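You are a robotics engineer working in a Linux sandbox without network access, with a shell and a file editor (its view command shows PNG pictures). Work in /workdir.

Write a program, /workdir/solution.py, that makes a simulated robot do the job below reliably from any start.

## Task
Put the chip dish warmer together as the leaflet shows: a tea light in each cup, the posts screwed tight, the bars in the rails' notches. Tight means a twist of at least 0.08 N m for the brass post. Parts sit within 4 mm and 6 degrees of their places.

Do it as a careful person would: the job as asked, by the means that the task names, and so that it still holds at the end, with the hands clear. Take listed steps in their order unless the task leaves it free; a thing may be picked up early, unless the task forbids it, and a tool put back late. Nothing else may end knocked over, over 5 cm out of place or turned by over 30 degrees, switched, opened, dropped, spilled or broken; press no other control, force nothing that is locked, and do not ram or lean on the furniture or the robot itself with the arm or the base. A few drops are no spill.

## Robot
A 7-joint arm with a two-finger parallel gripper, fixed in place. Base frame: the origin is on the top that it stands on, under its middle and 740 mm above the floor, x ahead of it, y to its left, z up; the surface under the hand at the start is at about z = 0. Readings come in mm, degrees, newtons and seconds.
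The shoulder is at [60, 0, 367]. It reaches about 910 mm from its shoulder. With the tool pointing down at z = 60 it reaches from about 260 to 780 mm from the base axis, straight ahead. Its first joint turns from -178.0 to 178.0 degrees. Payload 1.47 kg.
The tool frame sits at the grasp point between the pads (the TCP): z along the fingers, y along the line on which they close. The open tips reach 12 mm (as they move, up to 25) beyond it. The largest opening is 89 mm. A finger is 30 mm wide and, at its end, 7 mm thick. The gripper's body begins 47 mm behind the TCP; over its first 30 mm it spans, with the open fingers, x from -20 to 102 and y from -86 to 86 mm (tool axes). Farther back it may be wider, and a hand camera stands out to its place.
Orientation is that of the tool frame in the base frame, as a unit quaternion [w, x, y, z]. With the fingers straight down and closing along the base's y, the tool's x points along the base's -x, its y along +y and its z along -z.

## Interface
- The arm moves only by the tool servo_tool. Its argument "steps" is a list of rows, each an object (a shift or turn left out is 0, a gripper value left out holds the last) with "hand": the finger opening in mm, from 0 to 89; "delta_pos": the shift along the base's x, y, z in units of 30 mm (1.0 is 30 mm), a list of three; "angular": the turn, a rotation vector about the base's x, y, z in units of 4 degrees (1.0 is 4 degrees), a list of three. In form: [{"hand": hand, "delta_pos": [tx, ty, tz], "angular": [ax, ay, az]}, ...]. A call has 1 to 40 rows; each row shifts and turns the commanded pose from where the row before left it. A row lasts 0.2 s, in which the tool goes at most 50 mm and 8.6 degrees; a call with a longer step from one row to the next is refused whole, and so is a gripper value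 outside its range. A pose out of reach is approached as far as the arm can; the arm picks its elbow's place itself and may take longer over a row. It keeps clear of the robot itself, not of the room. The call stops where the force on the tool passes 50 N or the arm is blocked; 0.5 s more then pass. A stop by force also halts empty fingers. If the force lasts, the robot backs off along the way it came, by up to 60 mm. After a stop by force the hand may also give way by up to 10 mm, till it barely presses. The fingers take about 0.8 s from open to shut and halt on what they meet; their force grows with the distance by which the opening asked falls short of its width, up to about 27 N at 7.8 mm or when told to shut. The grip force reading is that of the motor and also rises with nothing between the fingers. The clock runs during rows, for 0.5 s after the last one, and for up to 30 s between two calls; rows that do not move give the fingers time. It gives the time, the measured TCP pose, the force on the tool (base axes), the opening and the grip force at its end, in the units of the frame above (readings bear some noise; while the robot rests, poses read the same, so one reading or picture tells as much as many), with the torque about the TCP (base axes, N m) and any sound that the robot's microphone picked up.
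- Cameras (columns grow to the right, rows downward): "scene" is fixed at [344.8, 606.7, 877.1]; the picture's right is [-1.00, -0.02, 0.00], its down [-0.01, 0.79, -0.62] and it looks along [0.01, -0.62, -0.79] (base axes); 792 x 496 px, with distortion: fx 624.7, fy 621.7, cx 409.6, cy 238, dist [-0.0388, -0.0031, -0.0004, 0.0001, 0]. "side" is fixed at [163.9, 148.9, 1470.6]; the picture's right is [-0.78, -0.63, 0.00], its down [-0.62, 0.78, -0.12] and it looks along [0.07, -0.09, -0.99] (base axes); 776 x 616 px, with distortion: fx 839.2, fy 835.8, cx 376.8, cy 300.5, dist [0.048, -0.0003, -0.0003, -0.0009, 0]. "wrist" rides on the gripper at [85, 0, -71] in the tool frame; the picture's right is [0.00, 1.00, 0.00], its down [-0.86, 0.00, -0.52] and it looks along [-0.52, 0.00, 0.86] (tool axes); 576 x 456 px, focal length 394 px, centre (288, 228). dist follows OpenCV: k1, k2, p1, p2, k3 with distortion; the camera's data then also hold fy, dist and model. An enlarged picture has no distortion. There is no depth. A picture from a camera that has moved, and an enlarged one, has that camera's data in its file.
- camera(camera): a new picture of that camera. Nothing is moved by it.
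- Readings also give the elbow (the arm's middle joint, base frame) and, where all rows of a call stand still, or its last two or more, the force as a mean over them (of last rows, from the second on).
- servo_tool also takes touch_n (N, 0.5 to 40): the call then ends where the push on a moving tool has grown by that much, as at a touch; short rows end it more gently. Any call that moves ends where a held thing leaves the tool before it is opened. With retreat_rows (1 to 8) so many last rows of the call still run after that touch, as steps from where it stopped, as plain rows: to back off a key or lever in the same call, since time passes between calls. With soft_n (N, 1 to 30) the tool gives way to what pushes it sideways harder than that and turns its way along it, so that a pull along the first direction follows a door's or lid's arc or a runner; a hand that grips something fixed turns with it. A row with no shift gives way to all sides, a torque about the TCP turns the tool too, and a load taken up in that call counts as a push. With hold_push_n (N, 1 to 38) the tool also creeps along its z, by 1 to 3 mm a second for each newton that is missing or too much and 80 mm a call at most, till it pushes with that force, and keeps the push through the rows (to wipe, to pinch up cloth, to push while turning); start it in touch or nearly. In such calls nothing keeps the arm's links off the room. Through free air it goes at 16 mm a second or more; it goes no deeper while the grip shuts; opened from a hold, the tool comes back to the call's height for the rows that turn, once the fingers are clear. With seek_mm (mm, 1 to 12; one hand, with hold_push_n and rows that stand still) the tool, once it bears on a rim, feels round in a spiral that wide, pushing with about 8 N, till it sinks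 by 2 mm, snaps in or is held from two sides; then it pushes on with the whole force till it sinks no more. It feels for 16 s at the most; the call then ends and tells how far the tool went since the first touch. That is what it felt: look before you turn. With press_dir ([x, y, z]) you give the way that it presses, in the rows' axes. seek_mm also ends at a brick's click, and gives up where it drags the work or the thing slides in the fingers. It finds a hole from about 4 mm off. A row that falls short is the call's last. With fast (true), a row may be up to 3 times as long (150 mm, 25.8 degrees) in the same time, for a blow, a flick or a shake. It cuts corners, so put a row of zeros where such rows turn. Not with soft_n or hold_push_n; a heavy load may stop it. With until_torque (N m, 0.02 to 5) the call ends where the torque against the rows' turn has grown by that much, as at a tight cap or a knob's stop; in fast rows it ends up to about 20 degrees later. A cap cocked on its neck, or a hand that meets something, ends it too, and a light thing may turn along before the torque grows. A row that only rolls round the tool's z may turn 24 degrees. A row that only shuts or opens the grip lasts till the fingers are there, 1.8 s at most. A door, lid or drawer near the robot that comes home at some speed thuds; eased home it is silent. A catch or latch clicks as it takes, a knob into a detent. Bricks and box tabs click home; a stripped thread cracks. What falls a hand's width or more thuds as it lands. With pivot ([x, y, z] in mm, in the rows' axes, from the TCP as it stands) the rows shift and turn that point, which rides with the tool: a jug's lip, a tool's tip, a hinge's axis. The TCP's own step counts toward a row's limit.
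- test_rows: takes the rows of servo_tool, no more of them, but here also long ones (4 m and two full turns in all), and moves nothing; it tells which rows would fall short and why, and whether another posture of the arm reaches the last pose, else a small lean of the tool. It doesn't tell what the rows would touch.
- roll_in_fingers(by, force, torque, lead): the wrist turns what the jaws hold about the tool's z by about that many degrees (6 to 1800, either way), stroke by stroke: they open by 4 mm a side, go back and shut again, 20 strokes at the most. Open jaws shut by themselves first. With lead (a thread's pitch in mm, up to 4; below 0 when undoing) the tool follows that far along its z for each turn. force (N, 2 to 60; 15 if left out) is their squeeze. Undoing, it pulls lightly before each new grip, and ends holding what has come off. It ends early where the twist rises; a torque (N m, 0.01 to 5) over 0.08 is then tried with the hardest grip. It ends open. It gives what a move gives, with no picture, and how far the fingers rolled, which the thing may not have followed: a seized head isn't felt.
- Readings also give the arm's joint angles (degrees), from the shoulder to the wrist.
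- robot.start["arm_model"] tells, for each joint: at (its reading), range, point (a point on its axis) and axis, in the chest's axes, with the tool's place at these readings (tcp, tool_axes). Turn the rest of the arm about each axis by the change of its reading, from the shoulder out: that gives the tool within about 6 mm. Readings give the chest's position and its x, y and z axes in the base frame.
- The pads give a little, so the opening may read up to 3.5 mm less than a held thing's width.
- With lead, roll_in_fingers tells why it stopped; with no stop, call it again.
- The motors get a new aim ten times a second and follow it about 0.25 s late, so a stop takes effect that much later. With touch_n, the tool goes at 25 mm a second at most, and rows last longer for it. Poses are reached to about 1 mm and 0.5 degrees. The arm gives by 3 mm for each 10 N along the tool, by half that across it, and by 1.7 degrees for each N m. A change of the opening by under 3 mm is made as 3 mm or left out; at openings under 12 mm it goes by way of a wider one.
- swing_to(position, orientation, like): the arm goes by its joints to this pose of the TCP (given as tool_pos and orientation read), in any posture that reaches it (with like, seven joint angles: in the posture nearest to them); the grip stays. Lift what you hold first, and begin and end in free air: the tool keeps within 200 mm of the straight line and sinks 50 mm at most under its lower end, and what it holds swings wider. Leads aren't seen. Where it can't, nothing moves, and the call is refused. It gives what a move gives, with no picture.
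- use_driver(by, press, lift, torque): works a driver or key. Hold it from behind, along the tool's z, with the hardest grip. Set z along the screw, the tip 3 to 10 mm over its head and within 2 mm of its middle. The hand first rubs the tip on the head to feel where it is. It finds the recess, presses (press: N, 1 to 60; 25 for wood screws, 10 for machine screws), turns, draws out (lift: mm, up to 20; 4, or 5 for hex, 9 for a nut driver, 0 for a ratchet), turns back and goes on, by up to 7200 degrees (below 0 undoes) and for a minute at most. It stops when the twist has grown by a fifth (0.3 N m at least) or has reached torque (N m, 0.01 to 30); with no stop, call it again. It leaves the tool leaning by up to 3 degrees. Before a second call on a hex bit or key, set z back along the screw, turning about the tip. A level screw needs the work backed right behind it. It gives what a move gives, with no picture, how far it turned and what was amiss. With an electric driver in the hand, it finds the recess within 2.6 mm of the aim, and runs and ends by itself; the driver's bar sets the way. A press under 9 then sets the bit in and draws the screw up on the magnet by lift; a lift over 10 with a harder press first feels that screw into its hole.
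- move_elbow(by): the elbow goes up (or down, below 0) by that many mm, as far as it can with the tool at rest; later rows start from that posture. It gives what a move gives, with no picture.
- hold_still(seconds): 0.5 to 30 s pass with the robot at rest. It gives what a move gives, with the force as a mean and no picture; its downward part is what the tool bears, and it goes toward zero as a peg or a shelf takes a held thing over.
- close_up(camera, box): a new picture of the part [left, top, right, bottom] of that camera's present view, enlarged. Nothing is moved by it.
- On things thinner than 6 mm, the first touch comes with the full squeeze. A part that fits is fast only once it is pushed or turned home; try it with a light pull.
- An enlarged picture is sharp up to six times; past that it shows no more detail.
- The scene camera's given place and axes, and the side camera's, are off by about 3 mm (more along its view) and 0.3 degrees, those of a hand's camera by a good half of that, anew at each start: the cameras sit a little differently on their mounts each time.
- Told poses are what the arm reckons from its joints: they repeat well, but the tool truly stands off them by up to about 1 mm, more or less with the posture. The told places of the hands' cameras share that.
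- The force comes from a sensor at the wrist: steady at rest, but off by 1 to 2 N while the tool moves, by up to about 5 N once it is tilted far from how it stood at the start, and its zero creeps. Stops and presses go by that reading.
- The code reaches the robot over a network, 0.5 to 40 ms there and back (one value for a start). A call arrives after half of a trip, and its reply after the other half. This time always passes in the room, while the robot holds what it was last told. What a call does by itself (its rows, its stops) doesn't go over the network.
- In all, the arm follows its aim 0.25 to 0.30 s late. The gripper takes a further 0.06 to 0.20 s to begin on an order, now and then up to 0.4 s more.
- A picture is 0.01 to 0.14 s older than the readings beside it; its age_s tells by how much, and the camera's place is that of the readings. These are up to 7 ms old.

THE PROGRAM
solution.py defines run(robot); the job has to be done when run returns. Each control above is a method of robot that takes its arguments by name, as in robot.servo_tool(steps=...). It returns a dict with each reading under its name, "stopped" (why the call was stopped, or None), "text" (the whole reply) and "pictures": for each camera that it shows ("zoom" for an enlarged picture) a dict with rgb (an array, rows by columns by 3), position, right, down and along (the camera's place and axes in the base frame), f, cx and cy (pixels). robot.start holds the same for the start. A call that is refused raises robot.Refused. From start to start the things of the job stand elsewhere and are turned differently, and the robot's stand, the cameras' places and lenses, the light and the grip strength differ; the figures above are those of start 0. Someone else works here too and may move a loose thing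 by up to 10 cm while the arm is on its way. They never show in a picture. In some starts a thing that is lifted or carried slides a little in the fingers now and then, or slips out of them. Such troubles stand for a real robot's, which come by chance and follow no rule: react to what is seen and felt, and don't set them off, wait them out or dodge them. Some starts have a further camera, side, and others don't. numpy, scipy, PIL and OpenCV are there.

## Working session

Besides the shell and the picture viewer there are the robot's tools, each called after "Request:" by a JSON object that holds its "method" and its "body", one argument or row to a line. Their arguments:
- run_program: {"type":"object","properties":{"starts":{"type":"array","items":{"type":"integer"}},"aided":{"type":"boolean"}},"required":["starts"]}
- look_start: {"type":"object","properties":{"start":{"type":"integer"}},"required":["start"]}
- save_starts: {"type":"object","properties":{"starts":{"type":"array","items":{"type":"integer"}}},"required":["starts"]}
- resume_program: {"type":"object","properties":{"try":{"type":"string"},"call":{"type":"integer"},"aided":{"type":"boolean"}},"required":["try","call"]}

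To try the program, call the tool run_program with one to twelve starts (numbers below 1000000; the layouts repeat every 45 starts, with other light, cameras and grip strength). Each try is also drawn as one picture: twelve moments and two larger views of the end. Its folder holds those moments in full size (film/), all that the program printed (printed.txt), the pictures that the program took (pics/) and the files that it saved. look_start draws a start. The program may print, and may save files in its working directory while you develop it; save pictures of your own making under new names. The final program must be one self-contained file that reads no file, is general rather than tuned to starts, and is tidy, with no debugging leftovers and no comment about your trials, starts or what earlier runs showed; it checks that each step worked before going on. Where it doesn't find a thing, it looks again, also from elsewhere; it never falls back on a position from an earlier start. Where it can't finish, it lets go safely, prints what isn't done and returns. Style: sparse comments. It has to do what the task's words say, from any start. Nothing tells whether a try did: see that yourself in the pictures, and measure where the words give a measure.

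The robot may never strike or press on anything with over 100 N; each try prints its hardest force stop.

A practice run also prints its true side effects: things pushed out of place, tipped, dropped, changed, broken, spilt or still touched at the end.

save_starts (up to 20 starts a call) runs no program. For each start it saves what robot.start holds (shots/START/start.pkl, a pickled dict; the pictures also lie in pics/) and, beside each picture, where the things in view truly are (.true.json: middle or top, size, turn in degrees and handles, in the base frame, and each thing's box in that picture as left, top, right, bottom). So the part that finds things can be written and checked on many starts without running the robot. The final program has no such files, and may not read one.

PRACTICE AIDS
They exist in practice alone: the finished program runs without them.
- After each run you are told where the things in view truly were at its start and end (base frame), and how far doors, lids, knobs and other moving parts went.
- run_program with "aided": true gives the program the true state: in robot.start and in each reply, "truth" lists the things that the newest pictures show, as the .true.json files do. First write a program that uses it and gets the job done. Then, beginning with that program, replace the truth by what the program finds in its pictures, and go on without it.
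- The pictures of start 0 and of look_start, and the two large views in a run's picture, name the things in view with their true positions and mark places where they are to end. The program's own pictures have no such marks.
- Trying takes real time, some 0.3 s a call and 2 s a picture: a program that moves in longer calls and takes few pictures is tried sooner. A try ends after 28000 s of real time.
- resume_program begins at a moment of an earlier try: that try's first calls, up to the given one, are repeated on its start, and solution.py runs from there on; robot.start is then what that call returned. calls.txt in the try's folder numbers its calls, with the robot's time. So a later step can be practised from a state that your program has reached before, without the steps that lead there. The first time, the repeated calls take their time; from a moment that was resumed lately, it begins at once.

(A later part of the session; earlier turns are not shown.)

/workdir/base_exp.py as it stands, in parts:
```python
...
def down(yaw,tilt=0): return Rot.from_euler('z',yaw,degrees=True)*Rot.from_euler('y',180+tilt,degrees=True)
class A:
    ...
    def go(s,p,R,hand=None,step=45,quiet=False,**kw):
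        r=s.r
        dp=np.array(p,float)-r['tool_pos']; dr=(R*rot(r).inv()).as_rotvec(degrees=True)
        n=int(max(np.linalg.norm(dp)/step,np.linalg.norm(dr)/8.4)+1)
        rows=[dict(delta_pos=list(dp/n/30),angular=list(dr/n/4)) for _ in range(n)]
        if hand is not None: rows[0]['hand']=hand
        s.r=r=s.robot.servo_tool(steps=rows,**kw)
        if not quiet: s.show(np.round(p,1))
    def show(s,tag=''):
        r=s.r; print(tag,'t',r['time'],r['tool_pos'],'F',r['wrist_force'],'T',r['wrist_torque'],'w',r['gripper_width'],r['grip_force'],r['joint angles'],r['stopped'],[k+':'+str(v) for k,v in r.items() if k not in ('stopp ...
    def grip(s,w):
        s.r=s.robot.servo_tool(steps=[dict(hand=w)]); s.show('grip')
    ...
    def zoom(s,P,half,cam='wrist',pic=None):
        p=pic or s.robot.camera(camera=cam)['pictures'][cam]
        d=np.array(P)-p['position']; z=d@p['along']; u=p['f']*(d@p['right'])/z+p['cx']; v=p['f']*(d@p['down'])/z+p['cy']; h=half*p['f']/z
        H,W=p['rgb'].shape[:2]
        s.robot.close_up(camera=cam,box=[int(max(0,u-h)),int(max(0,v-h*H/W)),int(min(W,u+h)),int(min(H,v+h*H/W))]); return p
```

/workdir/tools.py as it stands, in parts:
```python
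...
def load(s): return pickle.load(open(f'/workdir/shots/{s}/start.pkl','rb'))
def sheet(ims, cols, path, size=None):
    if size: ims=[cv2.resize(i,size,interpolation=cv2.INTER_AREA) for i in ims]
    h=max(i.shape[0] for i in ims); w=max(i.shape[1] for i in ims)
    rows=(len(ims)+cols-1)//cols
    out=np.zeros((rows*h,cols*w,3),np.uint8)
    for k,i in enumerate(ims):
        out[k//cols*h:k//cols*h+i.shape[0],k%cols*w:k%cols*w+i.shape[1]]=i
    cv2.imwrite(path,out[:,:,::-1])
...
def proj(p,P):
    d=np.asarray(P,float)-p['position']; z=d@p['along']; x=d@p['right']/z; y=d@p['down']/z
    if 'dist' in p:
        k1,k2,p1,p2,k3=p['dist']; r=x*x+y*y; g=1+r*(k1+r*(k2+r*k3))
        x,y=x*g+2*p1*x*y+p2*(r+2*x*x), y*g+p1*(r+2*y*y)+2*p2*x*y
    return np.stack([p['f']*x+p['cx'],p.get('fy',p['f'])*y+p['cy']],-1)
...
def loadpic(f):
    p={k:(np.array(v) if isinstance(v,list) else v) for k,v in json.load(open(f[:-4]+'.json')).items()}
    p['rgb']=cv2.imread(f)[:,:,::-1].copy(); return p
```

```bash
cd /workdir; head -5 runs/008_start0/printed.txt; python3 -c "
from tools import *
import glob
fs=sorted(glob.glob('runs/008_start0/pics/*zoom.png')); print([f[-12:-9] for f in fs])
ims=[cv2.imread(f)[:,:,::-1] for f in fs]
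sheet(ims[:12],4,'v/a.png',(480,380))"
```

```text
[400  20 300] t 1.8 [399.7, 19.9, 299.8] F [-0.2, 0.0, -0.1] T [0.0, -0.03, 0.0] w 88.8 0.1 [65.7, -42.3, -53.8, 142.3, -35.5, 70.1, -100.8] None []
[ 290.  -113.   173.3] t 3.5 [289.7, -112.9, 173.1] F [-2.2, -1.4, -0.1] T [0.19, -0.27, -0.19] w 88.8 0.1 [58.6, -52.2, -90.0, 142.3, -37.6, 79.1, -130.4] None []
[229.9 -52.9 169.3] t 5.0 [230.4, -52.8, 169.0] F [0.0, 0.1, 0.1] T [0.0, 0.0, 0.0] w 88.8 0.0 [17.3, -70.1, -55.5, 181.0, -55.9, 69.7, -116.8] None []
[ 249.  -104.   175.6] t 7.8 [248.3, -97.7, 176.1] F [0.4, 0.0, 0.4] T [0.0, 0.05, -0.01] w 88.8 0.0 [56.0, -115.8, -72.8, 166.0, -80.0, 128.7, -175.6] None ['out of reach, approached as far as the arm can:row 11 (row 11: joint 2, 7 at its end (1 is at the shoulder); short by 5.0 mm and 8.0 degrees)']
[281.  -72.  175.6] t 12.6 [282.1, -73.1, 176.1] F [-0.7, -0.1, -0.7] T [0.02, -0.12, 0.0] w 88.8 0.0 [32.2, -89.8, -77.2, 171.1, -73.7, 82.6, -21.3] None []
['014', '017', '020', '024', '027', '030', '033', '037', '040', '043', '046', '050', '053']
```

View /workdir/v/a.png

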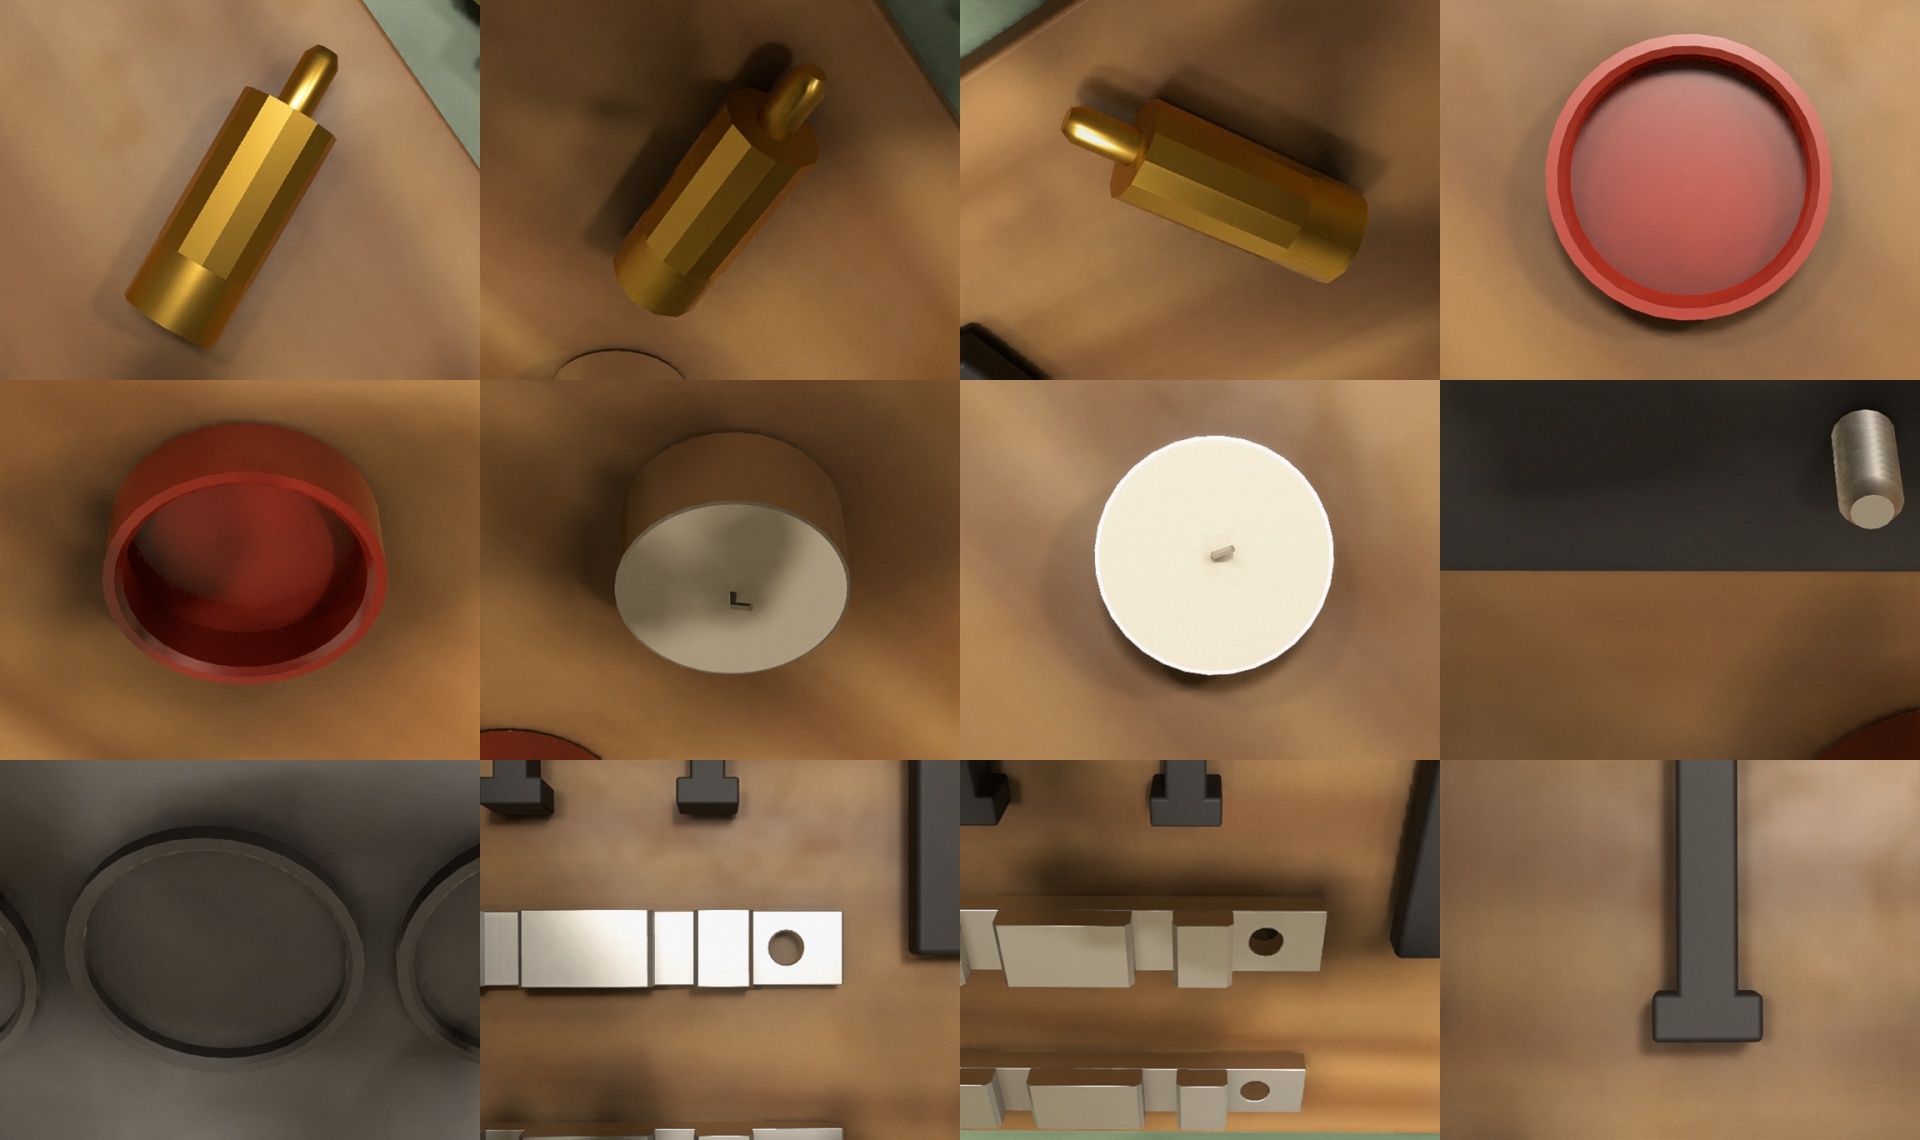

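```bash
cd /workdir; cat >> tools.py <<'E'
def ortho2(p,o,yaw,u0,u1,v0,v1,z,res,grid=10):
    U,V=np.meshgrid(np.arange(u0,u1,res),np.arange(v1,v0,-res)); c,s=np.cos(np.radians(yaw)),np.sin(np.radians(yaw))
    uv=proj(p,np.stack([o[0]+c*U-s*V,o[1]+s*U+c*V,U*0+z],-1)).astype(np.float32)
    im=cv2.remap(p['rgb'],uv[...,0],uv[...,1],cv2.INTER_LINEAR)
    if grid:
        for u in range(int(np.ceil(u0/grid))*grid,int(u1),grid):
            x=int(round((u-u0)/res)); cv2.line(im,(x,0),(x,8),(0,255,255),1)
            if u%(grid*2)==0: cv2.putText(im,str(u),(x-8,20),0,.35,(0,255,255),1)
        for v in range(int(np.ceil(v0/grid))*grid,int(v1),grid):
            y=int(round((v1-v)/res)); cv2.line(im,(0,y),(8,y),(0,255,255),1)
            if v%(grid*2)==0: cv2.putText(im,str(v),(10,y+4),0,.35,(0,255,255),1)
    return im
def ray(p,u,v):
    d=p['along']+p['right']*(u-p['cx'])/p['f']+p['down']*(v-p['cy'])/p.get('fy',p['f']); return d/np.linalg.norm(d)
def tri(obs):
    A=np.zeros((3,3));b=np.zeros(3)
    for p,u,v in obs:
        d=ray(p,u,v); M=np.eye(3)-np.outer(d,d); A+=M; b+=M@p['position']
    return np.linalg.solve(A,b)
def onz(p,u,v,z):
    d=ray(p,u,v); return p['position']+d*(z-p['position'][2])/d[2]
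E
ls runs/008_start0/pics/*wrist.png | head -5; python3 -c "
from tools import *
import glob
fs=sorted(glob.glob('runs/008_start0/pics/*wrist.png'))[1:5]
ims=[ortho2(loadpic(f),(265,-88),45,-140,140,-90,90,18,.3) for f in fs]
sheet(ims,2,'v/a.png')"
```

```text
runs/008_start0/pics/000_wrist.png
runs/008_start0/pics/003_wrist.png
runs/008_start0/pics/005_wrist.png
runs/008_start0/pics/008_wrist.png
runs/008_start0/pics/010_wrist.png
```

View /workdir/v/a.png

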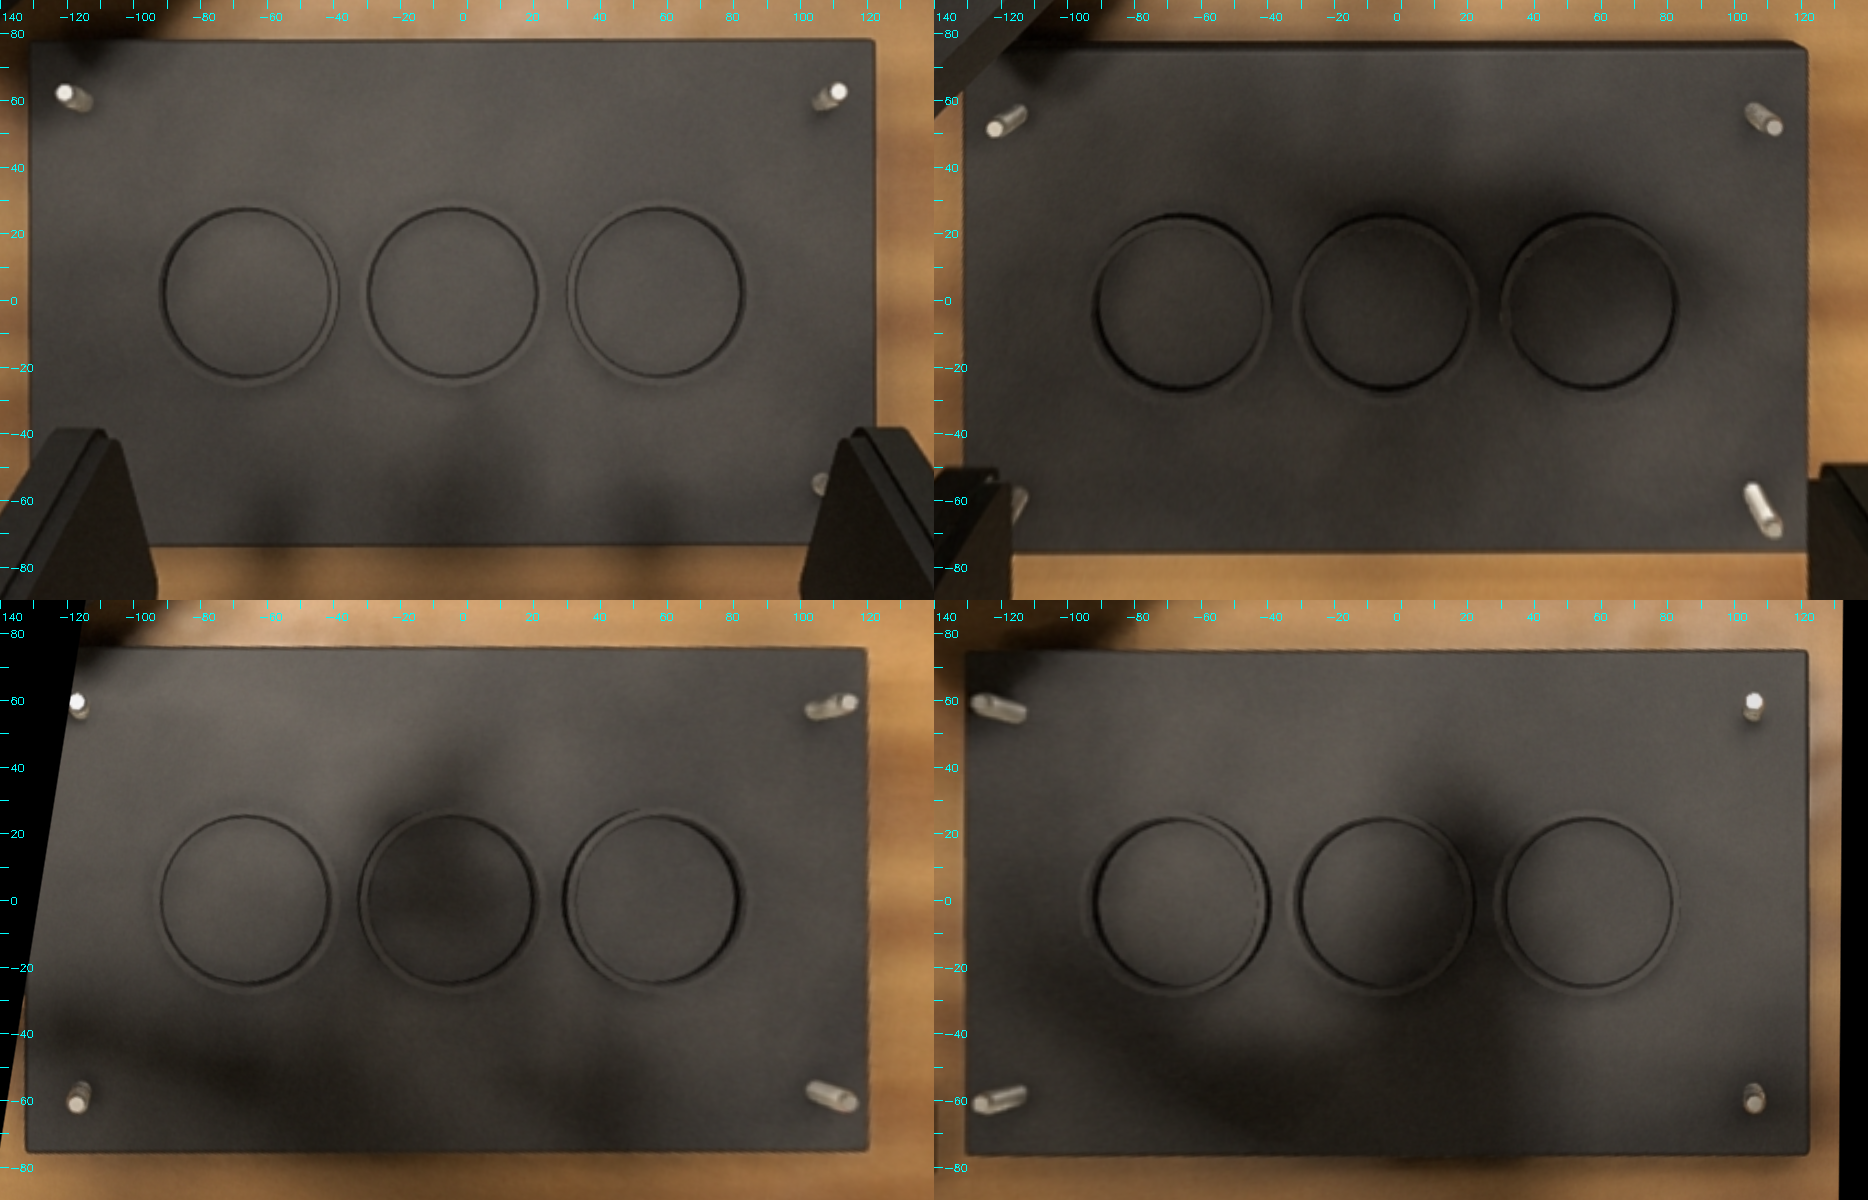

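```bash
cd /workdir; cat base_exp.py - > solution.py <<'E'
def run(robot):
    a=A(robot)
    def still(n=1):
        a.r=robot.servo_tool(steps=[{}]*n); a.show('still')
    def rel(d,n=1,**kw):
        a.r=robot.servo_tool(steps=[dict(delta_pos=list(np.array(d)/30/n))]*n,**kw); a.show('rel %s'%d)
    a.go([400,20,250],down(0),89)
    a.go([400,20,250],down(100),89)
    still();still();still(3)
    rel([.5,0,0]);rel([.5,0,0]);rel([0,.3,0]);rel([0,0,-.4]);rel([-2,0,0]); rel([0,0,-20]); rel([0,0,-20])
    a.go([400,-40,60],down(135),89)
    for w in (89,60,46,38,22,10,0):
        a.grip(w)
        a.go([400,-40,42 if w<80 else 30],down(135))
        rel([0,0,-16],12,touch_n=3); a.r=robot.hold_still(seconds=.5); a.show('hold')
        a.go([400,-40,50],down(135),quiet=True)
    a.go([400,-40,140],down(135),40)
    P=[t for t in robot.start['truth'] if t['name']=='brass post' and t['tilt']==0][0]['centre']
    a.go([P[0],P[1],130],down(135))
    robot.camera(camera='wrist')
    a.go([P[0],P[1],60],down(135),touch_n=4)
    a.grip(0)
    a.go([P[0],P[1],110],down(135))
    robot.camera(camera='wrist')
    S=np.array([261.6,-92])+110*np.array([.7071,.7071])-57*np.array([-.7071,.7071])
    a.go([S[0],S[1],110],down(135))
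    a.go([S[0],S[1],90],down(135)); a.go([S[0],S[1],90],down(135))
    a.zoom([S[0],S[1],35],35)
    rel([0,0,-20],20,touch_n=3)
    a.zoom([S[0],S[1],35],35); a.zoom([S[0],S[1],45],60,'scene')
    a.r=robot.servo_tool(steps=[{}]*10,hold_push_n=6,seek_mm=3); a.show('seek'); print(a.r['text'])
    a.zoom([S[0],S[1],45],60,'scene')
E
```

```text
(no output)
```

Request:
{"method": "run_program", "body": {
  "starts": [21],
  "aided": true
}}

```text
start 21: the program ran to its end; ended at 88 s after 68 calls; force stops 1, the hardest at 50 N; side effects: wm post1 is still touched; picture: runs/009_start21/film.png
truly, at the start (base frame, mm): candle cup middle [566.0, 117.0, 17.0], turned -43.0 degrees; tea light middle [540.0, 213.0, 15.0], turned 170.0 degrees; candle cup middle [527.0, 25.0, 17.0], turned -135.0 degrees; tea light middle [389.0, 95.0, 20.0], turned -91.0 degrees; candle cup middle [493.0, -40.0, 17.0], turned -29.0 degrees; tea light middle [431.0, 43.0, 20.0], turned -95.0 degrees; notched rail middle [121.0, -459.0, 18.0], turned -120.0 degrees; notched rail middle [122.0, -334.0, 18.0], turned -135.0 degrees; grid bar middle [99.0, -191.0, 18.0], turned -135.0 degrees; grid bar middle [59.0, -231.0, 18.0], turned -135.0 degrees; grid bar middle [20.0, -270.0, 18.0], turned -135.0 degrees; grid bar middle [-46.0, -357.0, 17.0], turned -118.0 degrees; brass post middle [426.0, 237.0, 21.0], turned -171.0 degrees; brass post middle [424.0, 170.0, 43.0], turned -135.0 degrees; brass post middle [368.0, 212.0, 17.0], turned 168.0 degrees; brass post middle [322.0, 191.0, 11.0], turned 108.0 degrees
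truly, at the end (base frame, mm): candle cup middle [567.0, 117.0, 17.0], turned -43.0 degrees; tea light middle [540.0, 213.0, 15.0], turned 170.0 degrees; candle cup middle [527.0, 25.0, 17.0], turned -135.0 degrees; tea light middle [389.0, 95.0, 20.0], turned -91.0 degrees; candle cup middle [493.0, -40.0, 17.0], turned -29.0 degrees; tea light middle [432.0, 43.0, 20.0], turned -95.0 degrees; notched rail middle [122.0, -459.0, 18.0], turned -120.0 degrees; notched rail middle [123.0, -334.0, 18.0], turned -135.0 degrees; grid bar middle [100.0, -191.0, 18.0], turned -135.0 degrees; grid bar middle [60.0, -230.0, 18.0], turned -135.0 degrees; grid bar middle [20.0, -270.0, 18.0], turned -135.0 degrees; grid bar middle [-46.0, -358.0, 17.0], turned -119.0 degrees; brass post middle [427.0, 238.0, 21.0], turned -171.0 degrees; brass post middle [377.0, -53.0, 57.0], turned -136.0 degrees; brass post middle [368.0, 212.0, 17.0], turned 170.0 degrees; brass post middle [322.0, 191.0, 11.0], turned 108.0 degrees
tops so far:1, the hardest at 50 N']
[424. 170.  60.] t 60.5 [423.6, 169.0, 59.6] F [0.0, 0.0, 0.0] T [0.0, 0.0, 0.0] w 40.0 0.0 [91.3, 47.2, -59.4, 136.0, 72.5, 41.4, 20.4] None ['stops so far:1, the hardest at 50 N']
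grip t 61.6 [423.9, 169.3, 59.7] F [0.3, 0.9, 0.6] T [0.03, -0.05, 0.0] w 22.0 23.0 [90.9, 47.2, -59.4, 135.7, 72.1, 42.0, 20.5] None ['mean force:[0.11, 0.44, 0.14]', 'stops so far:1, the hardest at 50 N']
[424. 170. 110.] t 62.6 [424.0, 170.4, 110.1] F [0.3, 0.1, -1.8] T [-0.02, 0.04, 0.0] w 22.0 23.1 [99.2, 42.2, -70.3, 138.1, 62.8, 45.4, 25.8] None ['stops so far:1, the hardest at 50 N']
[379.7 -54.5 110. ] t 64.3 [378.9, -55.3, 110.3] F [0.0, 0.1, -1.9] T [-0.01, 0.0, 0.0] w 22.0 22.6 [80.8, 34.1, -79.8, 153.6, 62.8, 37.9, -8.7] None ['stops so far:1, the hardest at 50 N']
[379.7 -54.5  90. ] t 65.1 [381.0, -54.0, 89.5] F [0.0, 0.1, -1.8] T [-0.02, -0.01, 0.0] w 22.0 23.0 [73.7, 35.3, -71.4, 152.2, 68.6, 36.2, -13.1] None ['stops so far:1, the hardest at 50 N']
[379.7 -54.5  90. ] t 65.9 [379.3, -54.7, 90.6] F [-0.2, 0.0, -1.6] T [0.0, -0.03, 0.0] w 22.0 23.3 [74.1, 35.1, -71.9, 152.5, 68.4, 36.1, -13.1] None ['stops so far:1, the hardest at 50 N']
rel [0, 0, -20] t 70.2 [379.2, -54.0, 73.6] F [0.0, 0.2, 0.0] T [-0.01, 0.03, 0.0] w 22.0 23.2 [69.1, 36.7, -65.7, 151.3, 73.0, 34.9, -16.2] stopped in row 19: the force on the tool changed by as much as was asked; the commanded pose now lies on the row's line, as far along as the tool got ['stops so far:1, the hardest at 50 N', "stopped in row 19:the force on the tool changed by as much as was asked; the commanded pose now lies on the row's line, as far along as the tool got"]
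seek t 87.5 [376.4, -52.4, 73.3] F [-1.3, -1.6, 5.1] T [-0.07, 0.05, 0.01] w 22.0 23.0 [68.2, 34.2, -64.1, 152.1, 71.1, 32.1, -13.4] None ['mean force:[-0.3, -0.01, 4.44]', 'the tool went since the first touch:[-2.8, 1.7, -0.1]', 'stops so far:1, the hardest at 50 N']
time: 87.5
tool_pos: [376.4, -52.4, 73.3]
orientation: [0.002, 0.92, -0.392, 0.0]
wrist_force: [-1.3, -1.6, 5.1]
mean force: [-0.3, -0.01, 4.44]
wrist_torque: [-0.07, 0.05, 0.01]
gripper_width: 22.0
grip_force: 23.0
joint angles: [68.2, 34.2, -64.1, 152.1, 71.1, 32.1, -13.4]
elbow: [172.0, 152.9, 596.9]
joints allow a turn about the tool's z of: [190.0, -260.0]
the tool went since the first touch: [-2.8, 1.7, -0.1]
chest position: [0.1, 0.1, 367.0]
chest axes: [[1.0, 0.0, 0.0001], [0.0, 1.0, 0.0], [-0.0001, 0.0, 1.0]]
stops so far: 1, the hardest at 50 N
```

```bash
cd /workdir; head -46 runs/009_start21/printed.txt | cut -c1-190; python3 -c "
from tools import *
import glob
fs=sorted(glob.glob('runs/009_start21/pics/*.png'))[3:]; print([f[-14:] for f in fs])
ims=[cv2.imread(f)[:,:,::-1] for f in fs if 'scene' not in f]
sheet(ims,4,'v/a.png',(480,380))"
```

```text
[400  20 250] t 1.2 [399.9, 19.2, 249.9] F [0.0, -0.1, -0.2] T [0.02, 0.01, 0.0] w 88.8 0.1 [100.5, 70.6, -111.3, 143.8, 61.7, 86.2, 133.9] None []
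[400  20 250] t 4.2 [400.0, 21.2, 249.8] F [-0.1, -0.1, -0.1] T [0.01, -0.02, 0.0] w 88.8 0.0 [109.2, 52.5, -112.9, 145.3, 50.5, 71.3, 43.0] None []
still t 4.9 [400.0, 21.1, 249.6] F [-0.2, -0.1, 0.0] T [0.02, -0.02, 0.0] w 88.8 0.1 [109.2, 52.5, -112.9, 145.3, 50.6, 71.3, 43.1] None ['mean force:[-0.12, -0.02, -0.09]']
still t 5.7 [400.0, 21.1, 249.7] F [-0.2, 0.0, -0.2] T [0.0, -0.03, 0.0] w 88.8 0.1 [109.2, 52.5, -112.9, 145.3, 50.6, 71.3, 43.1] None ['mean force:[-0.09, 0.0, -0.09]']
still t 6.9 [400.0, 21.1, 249.7] F [-0.1, 0.0, -0.1] T [0.0, -0.01, 0.0] w 88.8 0.1 [109.2, 52.5, -112.9, 145.3, 50.6, 71.3, 43.1] None ['mean force:[-0.1, -0.03, -0.08]']
rel [0.5, 0, 0] t 7.6 [400.0, 21.1, 249.7] F [0.0, -0.2, -0.2] T [0.03, 0.0, 0.0] w 88.8 0.0 [109.2, 52.5, -112.9, 145.3, 50.6, 71.3, 43.1] None []
rel [0.5, 0, 0] t 8.4 [401.2, 20.8, 249.4] F [0.1, 0.1, -0.2] T [-0.02, 0.02, 0.0] w 88.8 0.1 [109.0, 52.3, -112.7, 145.1, 50.6, 71.3, 43.1] None []
rel [0, 0.3, 0] t 9.2 [401.2, 20.8, 249.4] F [0.0, 0.1, 0.1] T [-0.01, -0.01, 0.0] w 88.8 0.1 [109.0, 52.3, -112.7, 145.1, 50.6, 71.3, 43.1] None []
rel [0, 0, -0.4] t 9.9 [401.2, 20.8, 249.4] F [0.0, 0.0, 0.0] T [-0.01, 0.0, 0.0] w 88.8 0.2 [109.0, 52.3, -112.7, 145.1, 50.6, 71.3, 43.1] None []
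rel [-2, 0, 0] t 10.7 [398.8, 21.4, 249.5] F [-0.2, 0.2, -0.2] T [-0.03, -0.03, 0.0] w 88.8 0.0 [109.4, 52.6, -113.1, 145.5, 50.6, 71.4, 43.1] None []
rel [0, 0, -20] t 11.4 [399.2, 21.3, 229.2] F [-0.3, 0.2, 0.2] T [-0.04, -0.05, 0.01] w 88.8 0.0 [108.7, 52.0, -109.5, 147.1, 53.3, 68.0, 42.2] None []
rel [0, 0, -20] t 12.2 [399.3, 21.5, 209.5] F [0.3, -0.1, 0.2] T [0.02, 0.04, 0.01] w 88.8 0.2 [107.2, 51.0, -105.6, 148.2, 55.9, 64.9, 41.4] None []
[400 -40  60] t 13.8 [399.9, -39.7, 59.7] F [0.3, 0.2, 0.1] T [-0.03, 0.03, 0.01] w 88.8 0.1 [67.5, 42.4, -62.0, 146.7, 76.9, 37.9, -15.4] None []
grip t 14.5 [399.7, -39.7, 59.8] F [0.2, -0.1, 0.1] T [0.01, 0.03, 0.01] w 88.8 0.0 [67.7, 42.4, -62.0, 146.8, 77.0, 37.8, -15.4] None ['mean force:[-0.02, 0.0, -0.03]']
[400 -40  30] t 15.5 [398.2, -41.1, 36.0] F [1.0, 0.2, 1.7] T [-0.13, 0.02, 0.06] w 88.8 0.2 [64.0, 46.5, -57.0, 144.8, 82.8, 37.8, -18.7] stopped in row 1: the force on the tool passed its 
rel [0, 0, -16] t 16.6 [397.8, -41.0, 35.8] F [0.0, 0.8, 1.3] T [-0.05, -0.01, 0.0] w 88.8 0.1 [64.1, 46.6, -56.9, 144.9, 82.5, 37.7, -18.4] stopped in row 3: the force on the tool changed b
hold t 17.6 [397.8, -41.3, 35.9] F [0.0, 0.6, 0.9] T [-0.06, 0.01, 0.0] w 88.8 0.0 [64.0, 46.6, -56.9, 144.9, 82.5, 37.7, -18.4] None ['mean force:[0.13, 0.65, 1.11]', 'stops so far:1, the h
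grip t 19.5 [400.3, -39.5, 49.4] F [-0.1, -0.2, -0.3] T [0.03, -0.01, 0.0] w 60.0 0.0 [65.7, 44.1, -59.6, 145.9, 79.9, 37.8, -17.1] None ['mean force:[-0.07, -0.12, -0.26]', 'stops so far:1,
[400 -40  42] t 20.4 [399.2, -41.2, 44.2] F [-1.2, 0.1, 6.1] T [-0.14, 0.21, -0.08] w 60.8 2.6 [64.9, 45.1, -58.5, 145.4, 80.3, 37.6, -17.4] None ['stops so far:1, the hardest at 50 N']
rel [0, 0, -16] t 21.3 [399.7, -40.7, 44.8] F [-0.1, 0.5, 3.3] T [-0.07, 0.07, -0.03] w 60.4 0.3 [64.9, 44.9, -58.5, 145.4, 80.3, 37.5, -17.6] stopped in row 2: the force on the tool changed
hold t 22.3 [399.8, -40.8, 44.7] F [-0.5, 0.9, 3.6] T [-0.08, 0.1, -0.03] w 60.4 0.9 [65.0, 45.0, -58.5, 145.4, 80.1, 37.5, -17.2] None ['mean force:[-0.46, 0.79, 3.6]', 'stops so far:1, the
grip t 24.0 [396.1, -43.6, 50.1] F [-5.1, -5.3, 1.8] T [-0.12, 0.13, 0.04] w 47.6 3.9 [65.8, 43.9, -59.7, 146.5, 79.3, 37.3, -16.6] None ['mean force:[-3.6, -3.55, 1.21]', 'stops so far:1, t
[400 -40  42] t 25.4 [397.7, -42.6, 46.2] F [-11.7, -5.4, 18.3] T [-0.5, 0.56, -0.05] w 50.4 9.0 [65.2, 44.7, -58.9, 145.6, 79.0, 37.5, -15.8] None ['stops so far:1, the hardest at 50 N']
rel [0, 0, -16] t 26.3 [396.4, -43.8, 46.8] F [-2.4, -1.3, 1.7] T [-0.07, 0.03, 0.02] w 47.2 1.0 [65.2, 44.5, -59.0, 145.8, 78.7, 37.3, -15.5] stopped in row 2: the force on the tool changed
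hold t 27.3 [396.4, -43.8, 46.8] F [-2.5, -1.3, 1.6] T [-0.09, 0.02, 0.02] w 47.2 1.4 [65.2, 44.5, -59.0, 145.8, 78.6, 37.3, -15.5] None ['mean force:[-2.32, -1.29, 1.8]', 'stops so far:1, t
grip t 29.2 [394.4, -44.6, 48.7] F [-10.3, -7.5, 2.7] T [-0.17, 0.23, 0.02] w 40.8 6.5 [65.2, 43.8, -59.4, 146.3, 78.3, 37.4, -16.5] None ['mean force:[-8.97, -6.67, 1.48]', 'stops so far:1,
[400 -40  42] t 30.6 [396.1, -43.6, 47.0] F [-18.9, -8.7, 19.9] T [-0.49, 0.72, -0.11] w 43.6 12.2 [65.2, 44.3, -58.9, 145.9, 78.2, 37.1, -15.2] None ['stops so far:1, the hardest at 50 N']
rel [0, 0, -16] t 31.6 [394.5, -45.0, 47.5] F [-3.3, -2.5, 2.4] T [-0.06, 0.0, 0.02] w 39.2 2.2 [65.2, 44.1, -59.0, 146.1, 77.8, 36.9, -15.0] stopped in row 3: the force on the tool changed 
hold t 32.6 [394.5, -45.0, 47.5] F [-3.2, -2.4, 2.1] T [-0.08, 0.03, 0.03] w 39.2 2.2 [65.2, 44.1, -59.0, 146.1, 77.7, 36.9, -15.0] None ['mean force:[-3.11, -2.41, 2.25]', 'stops so far:1, 
grip t 34.5 [394.7, -44.2, 49.2] F [-10.4, -6.8, 2.2] T [-0.17, 0.2, 0.03] w 25.2 6.5 [64.9, 43.3, -59.1, 146.3, 78.0, 36.9, -15.9] None ['mean force:[-9.97, -7.08, 1.58]', 'stops so far:1, 
[400 -40  42] t 35.8 [395.9, -43.4, 48.4] F [-21.8, -6.6, 28.3] T [-0.46, 0.73, -0.09] w 27.2 11.7 [65.1, 43.5, -58.8, 146.1, 77.5, 36.6, -15.2] None ['stops so far:1, the hardest at 50 N']
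rel [0, 0, -16] t 36.9 [394.2, -44.7, 48.9] F [-2.7, -2.2, 1.5] T [-0.03, 0.02, 0.01] w 23.2 1.8 [65.0, 43.3, -58.9, 146.3, 77.1, 36.5, -15.0] stopped in row 3: the force on the tool changed
hold t 37.9 [394.2, -44.6, 48.9] F [-2.8, -2.1, 1.7] T [-0.06, 0.01, 0.02] w 23.2 1.9 [65.0, 43.3, -58.9, 146.3, 77.1, 36.4, -15.0] None ['mean force:[-2.65, -2.09, 1.58]', 'stops so far:1, 
grip t 40.5 [395.4, -43.7, 49.2] F [-1.1, -1.2, 0.2] T [0.0, 0.03, 0.01] w 9.6 0.7 [64.8, 42.7, -58.6, 146.4, 77.6, 36.0, -15.9] stopped in row 1: the held thing left the tool; the commanded
[400 -40  42] t 42.0 [396.0, -43.4, 49.0] F [-12.6, 0.1, 23.8] T [-0.32, 0.22, -0.05] w 12.0 0.1 [64.0, 42.3, -58.3, 146.4, 78.2, 36.0, -16.7] None ['stops so far:1, the hardest at 50 N']
rel [0, 0, -16] t 42.9 [394.0, -45.0, 49.2] F [-4.5, -5.5, 0.9] T [-0.1, 0.06, 0.05] w 5.6 11.2 [64.5, 42.5, -58.5, 146.6, 77.1, 35.6, -15.3] stopped in row 2: the force on the tool changed 
hold t 43.9 [395.5, -43.7, 49.4] F [-2.4, -3.3, 0.2] T [-0.08, 0.05, 0.03] w 10.0 2.3 [64.3, 42.2, -58.2, 146.6, 78.0, 35.3, -15.7] None ['mean force:[-2.77, -3.05, 0.75]', 'stops so far:1, 
grip t 50.8 [396.3, -43.2, 49.4] F [-10.0, -7.0, 3.5] T [-0.12, 0.22, 0.08] w 5.6 10.4 [64.1, 42.3, -58.2, 146.2, 77.0, 35.7, -15.6] None ['mean force:[-10.02, -6.77, 3.38]', 'stops so far:1
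[400 -40  42] t 51.6 [396.4, -43.3, 49.0] F [-20.1, -6.9, 27.0] T [-0.2, 0.36, 0.13] w 5.6 10.7 [63.7, 42.1, -57.9, 146.3, 77.4, 35.5, -16.1] None ['stops so far:1, the hardest at 50 N']
rel [0, 0, -16] t 52.6 [396.4, -43.3, 49.1] F [-1.0, -0.7, 0.8] T [-0.08, 0.01, 0.04] w 5.6 10.4 [63.7, 41.9, -57.8, 146.3, 77.2, 35.3, -16.1] stopped in row 3: the force on the tool changed
hold t 53.6 [396.4, -43.3, 49.1] F [-0.7, -0.5, 0.6] T [-0.06, 0.0, 0.03] w 5.6 10.1 [63.7, 41.9, -57.8, 146.3, 77.3, 35.3, -16.2] None ['mean force:[-0.84, -0.69, 0.65]', 'stops so far:1, t
[400 -40 140] t 55.5 [403.9, -36.6, 140.5] F [-0.1, 0.2, -0.2] T [-0.02, -0.01, 0.0] w 40.0 0.0 [87.5, 34.0, -87.3, 150.4, 55.8, 42.7, -1.2] None ['stops so far:1, the hardest at 50 N']
[424. 170. 130.] t 57.1 [423.8, 170.5, 129.9] F [-0.1, 0.2, -0.2] T [-0.02, -0.03, 0.0] w 40.0 0.0 [103.3, 41.8, -75.6, 138.6, 60.3, 47.8, 27.8] None ['stops so far:1, the hardest at 50 N']
[424. 170.  60.] t 60.5 [423.6, 169.0, 59.6] F [0.0, 0.0, 0.0] T [0.0, 0.0, 0.0] w 40.0 0.0 [91.3, 47.2, -59.4, 136.0, 72.5, 41.4, 20.4] None ['stops so far:1, the hardest at 50 N']
grip t 61.6 [423.9, 169.3, 59.7] F [0.3, 0.9, 0.6] T [0.03, -0.05, 0.0] w 22.0 23.0 [90.9, 47.2, -59.4, 135.7, 72.1, 42.0, 20.5] None ['mean force:[0.11, 0.44, 0.14]', 'stops so far:1, the h
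[424. 170. 110.] t 62.6 [424.0, 170.4, 110.1] F [0.3, 0.1, -1.8] T [-0.02, 0.04, 0.0] w 22.0 23.1 [99.2, 42.2, -70.3, 138.1, 62.8, 45.4, 25.8] None ['stops so far:1, the hardest at 50 N']
['/061_wrist.png', '/066_wrist.png', '/070_wrist.png', 's/071_zoom.png', '/074_wrist.png', 's/075_zoom.png', '/076_scene.png', 's/077_zoom.png', '/080_scene.png', 's/081_zoom.png']
```

View /workdir/v/a.png

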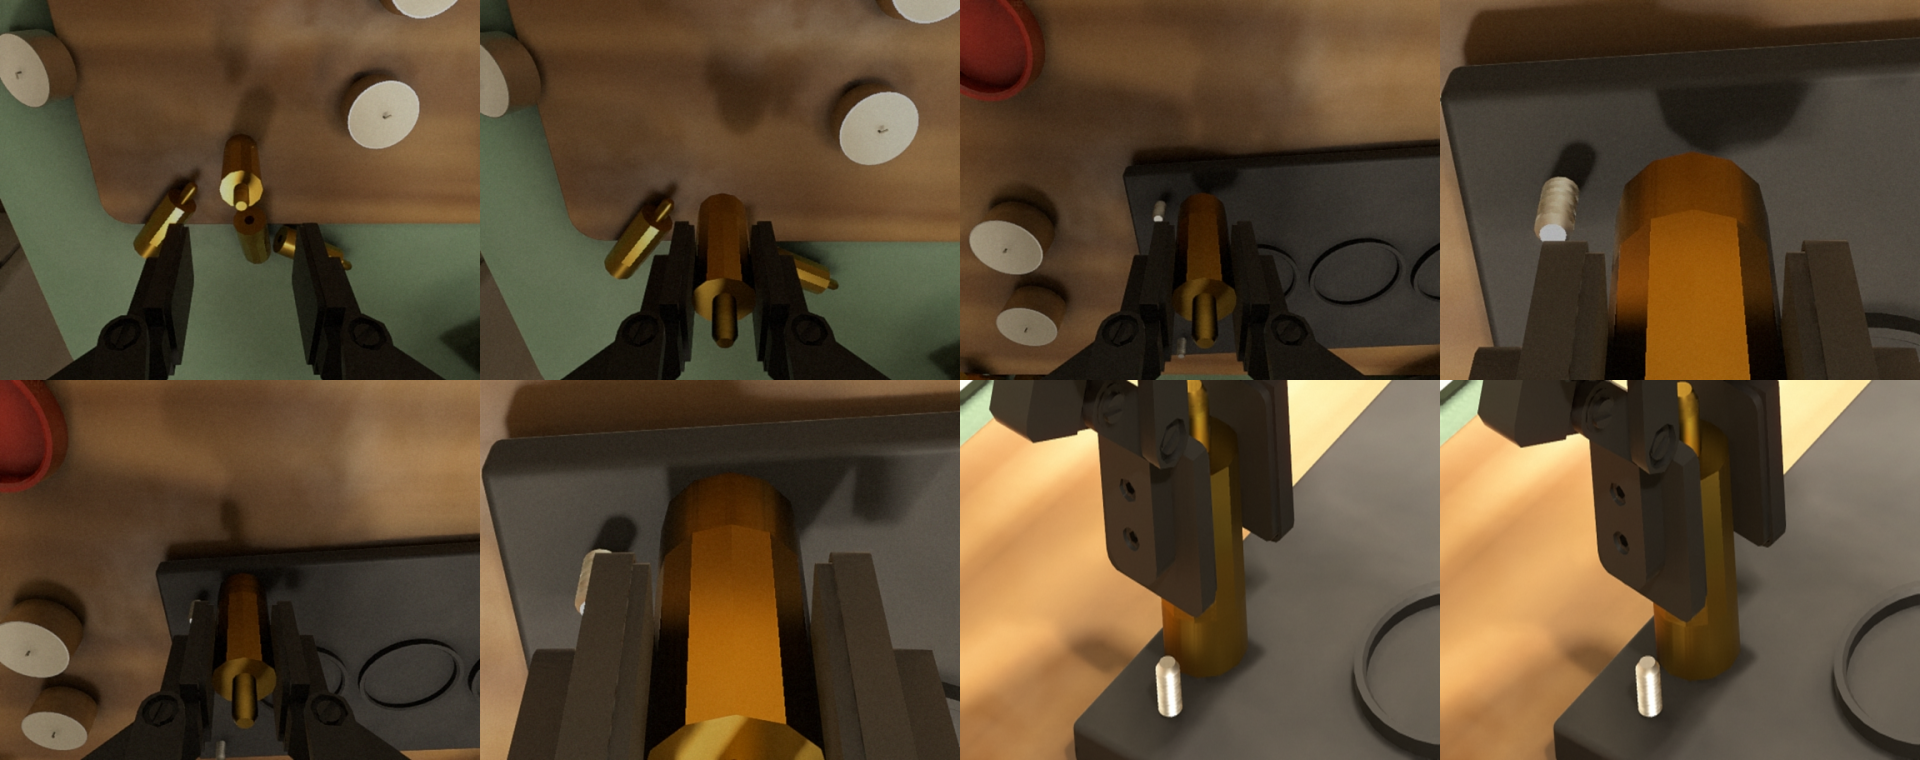

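```bash
cd /workdir
cat base_exp.py - > solution.py <<'E'
def run(robot):
    a=A(robot)
    a.go([350,250,200],down(90),89)
    a.go([350,250,100],down(90),89)
    a.zoom([350,250,220],240,'scene')
    a.go([350,250,100],down(180),89)
    a.zoom([350,250,220],240,'scene')
    a.go([350,250,100],down(180),22)
    a.zoom([350,250,220],240,'scene')
    a.go([350,250,100],down(270),22)
    a.zoom([350,250,160],140,'scene')
    a.go([350,250,100],down(270),89)
    a.zoom([350,250,160],140,'scene')
    print(a.r['orientation'])
E
python3 -c "
from tools import *
for s in range(45):
    p=load(s)['pictures']['scene']
    if p['position'][2]<700: print(s,p['position'],p['along'])"
```

```text
11 [598.5 698.1 632.4] [-0.3149 -0.737  -0.598 ]
18 [-273.7 -639.1  692. ] [ 0.4695  0.6023 -0.6456]
22 [649.9 679.6 660.3] [-0.3225 -0.7155 -0.6197]
40 [366.2 793.9 651.9] [-0.1192 -0.8132 -0.5696]
```

Request:
{"method": "run_program", "body": {
  "starts": [40]
}}

```text
start 40: the program ran to its end; ended at 13 s after 16 calls; force stops 0; side effects: none; picture: runs/010_start40/film.png
truly, at the start (base frame, mm): candle cup middle [554.0, -9.0, 17.0], turned -123.0 degrees; tea light middle [523.0, 142.0, 20.0], turned -135.0 degrees; candle cup middle [561.0, 189.0, 14.0], turned 62.0 degrees; tea light middle [360.0, 67.0, 20.0], turned -37.0 degrees; candle cup middle [418.0, -125.0, 17.0], turned -53.0 degrees; tea light middle [410.0, 28.0, 20.0], turned -135.0 degrees; notched rail middle [168.0, -380.0, 18.0], turned -135.0 degrees; notched rail middle [122.0, -334.0, 18.0], turned -135.0 degrees; grid bar middle [99.0, -191.0, 18.0], turned -135.0 degrees; grid bar middle [59.0, -231.0, 18.0], turned -135.0 degrees; grid bar middle [20.0, -270.0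, 18.0], turned -135.0 degrees; grid bar middle [-20.0, -310.0, 18.0], turned -135.0 degrees; brass post middle [488.0, 245.0, 21.0], turned -33.0 degrees; brass post middle [401.0, 185.0, 21.0], turned -97.0 degrees; brass post middle [395.0, 130.0, 21.0], turned -143.0 degrees; brass post middle [281.0, 144.0, 12.0], turned 33.0 degrees
truly, at the end (base frame, mm): candle cup middle [554.0, -9.0, 17.0], turned -123.0 degrees; tea light middle [523.0, 142.0, 20.0], turned -135.0 degrees; candle cup middle [561.0, 189.0, 14.0], turned 62.0 degrees; tea light middle [360.0, 67.0, 20.0], turned -37.0 degrees; candle cup middle [418.0, -125.0, 17.0], turned -53.0 degrees; tea light middle [410.0, 28.0, 20.0], turned -135.0 degrees; notched rail middle [168.0, -380.0, 18.0], turned -135.0 degrees; notched rail middle [122.0, -334.0, 18.0], turned -135.0 degrees; grid bar middle [99.0, -191.0, 18.0], turned -135.0 degrees; grid bar middle [59.0, -231.0, 18.0], turned -135.0 degrees; grid bar middle [20.0, -270.0, 18.0], turned -135.0 degrees; grid bar middle [-20.0, -310.0, 18.0], turned -135.0 degrees; brass post middle [488.0, 245.0, 21.0], turned -33.0 degrees; brass post middle [401.0, 185.0, 21.0], turned -97.0 degrees; brass post middle [395.0, 130.0, 21.0], turned -143.0 degrees; brass post middle [281.0, 144.0, 12.0], turned 33.0 degrees
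[350 250 200] t 2.9 [349.5, 250.0, 199.7] F [0.8, -0.1, -0.1] T [0.0, 0.11, 0.0] w 88.8 0.1 [136.0, -91.6, -76.1, 137.9, -80.6, 100.1, -175.4] None []
[350 250 100] t 4.0 [351.5, 248.9, 101.5] F [-0.1, -0.1, 0.5] T [0.02, -0.01, 0.0] w 88.8 0.0 [135.6, -79.4, -95.8, 139.3, -87.5, 78.8, -175.3] None []
[350 250 100] t 4.8 [351.6, 248.9, 100.7] F [-0.2, -0.1, -0.1] T [0.01, -0.02, 0.0] w 88.8 0.1 [135.4, -79.5, -96.0, 139.4, -87.8, 78.6, -175.4] None ['out of reach, approached as far as the arm can:row 1 (row 1: joint 7 at its end (1 is at the shoulder); short by 2.0 mm and 9.0 degrees)']
[350 250 100] t 6.2 [352.6, 248.5, 101.1] F [0.2, 0.0, -0.3] T [0.01, 0.04, 0.0] w 22.4 0.0 [135.3, -80.7, -95.6, 139.3, -88.3, 79.8, -175.5] None ['out of reach, approached as far as the arm can:row 1 (row 1: joint 7 at its end (1 is at the shoulder); short by 1.0 mm and 8.0 degrees)']
[350 250 100] t 11.2 [349.7, 250.5, 101.3] F [0.2, -0.3, -0.2] T [0.04, 0.04, 0.0] w 22.4 0.0 [135.7, -78.4, -96.2, 139.4, -86.9, 77.3, 4.3] None []
[350 250 100] t 12.6 [350.2, 250.2, 99.7] F [0.3, 0.0, -0.3] T [0.0, 0.05, 0.0] w 88.8 0.0 [135.3, -78.5, -96.5, 139.6, -87.3, 76.9, 3.8] None []
[-0.002, 0.706, 0.708, 0.001]
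```

```bash
cd /workdir; python3 -c "
from tools import *
import glob
fs=sorted(glob.glob('runs/010_start40/pics/*zoom.png'))
ims=[]
for f,T in ((fs[2],(352.6,248.5,101.1)),(fs[3],(349.7,250.5,101.3)),(fs[4],(350.2,250.2,99.7))):
    p=loadpic(f)
    U,V=np.meshgrid(np.arange(-150,150,.5),np.arange(300,-40,-.5))
    uv=proj(p,np.stack([T[0]+U,T[1]+0*U,T[2]+V],-1)).astype(np.float32)
    im=cv2.remap(p['rgb'],uv[...,0],uv[...,1],cv2.INTER_LINEAR)
    im=(255*(im/255.)**.6).astype(np.uint8)
    for u in range(-140,150,20): cv2.line(im,((u+150)*2,0),((u+150)*2,680 if u==0 else 10),(0,255,255),1); cv2.putText(im,str(u),((u+150)*2-10,22),0,.35,(0,255,255),1)
    for v in range(-20,300,20): cv2.line(im,(0,(300-v)*2),(600 if v==0 else 10,(300-v)*2),(0,255,255),1); cv2.putText(im,str(v),(12,(300-v)*2+4),0,.35,(0,255,255),1)
    ims.append(im)
ims+=[cv2.resize(loadpic(f)['rgb'],(600,377)) for f in fs[:3]]
sheet(ims,3,'v/a.png')
im=cv2.imread('v/a.png'); cv2.imwrite('v/a.png',im[:1060])"
```

```text
(no output)
```

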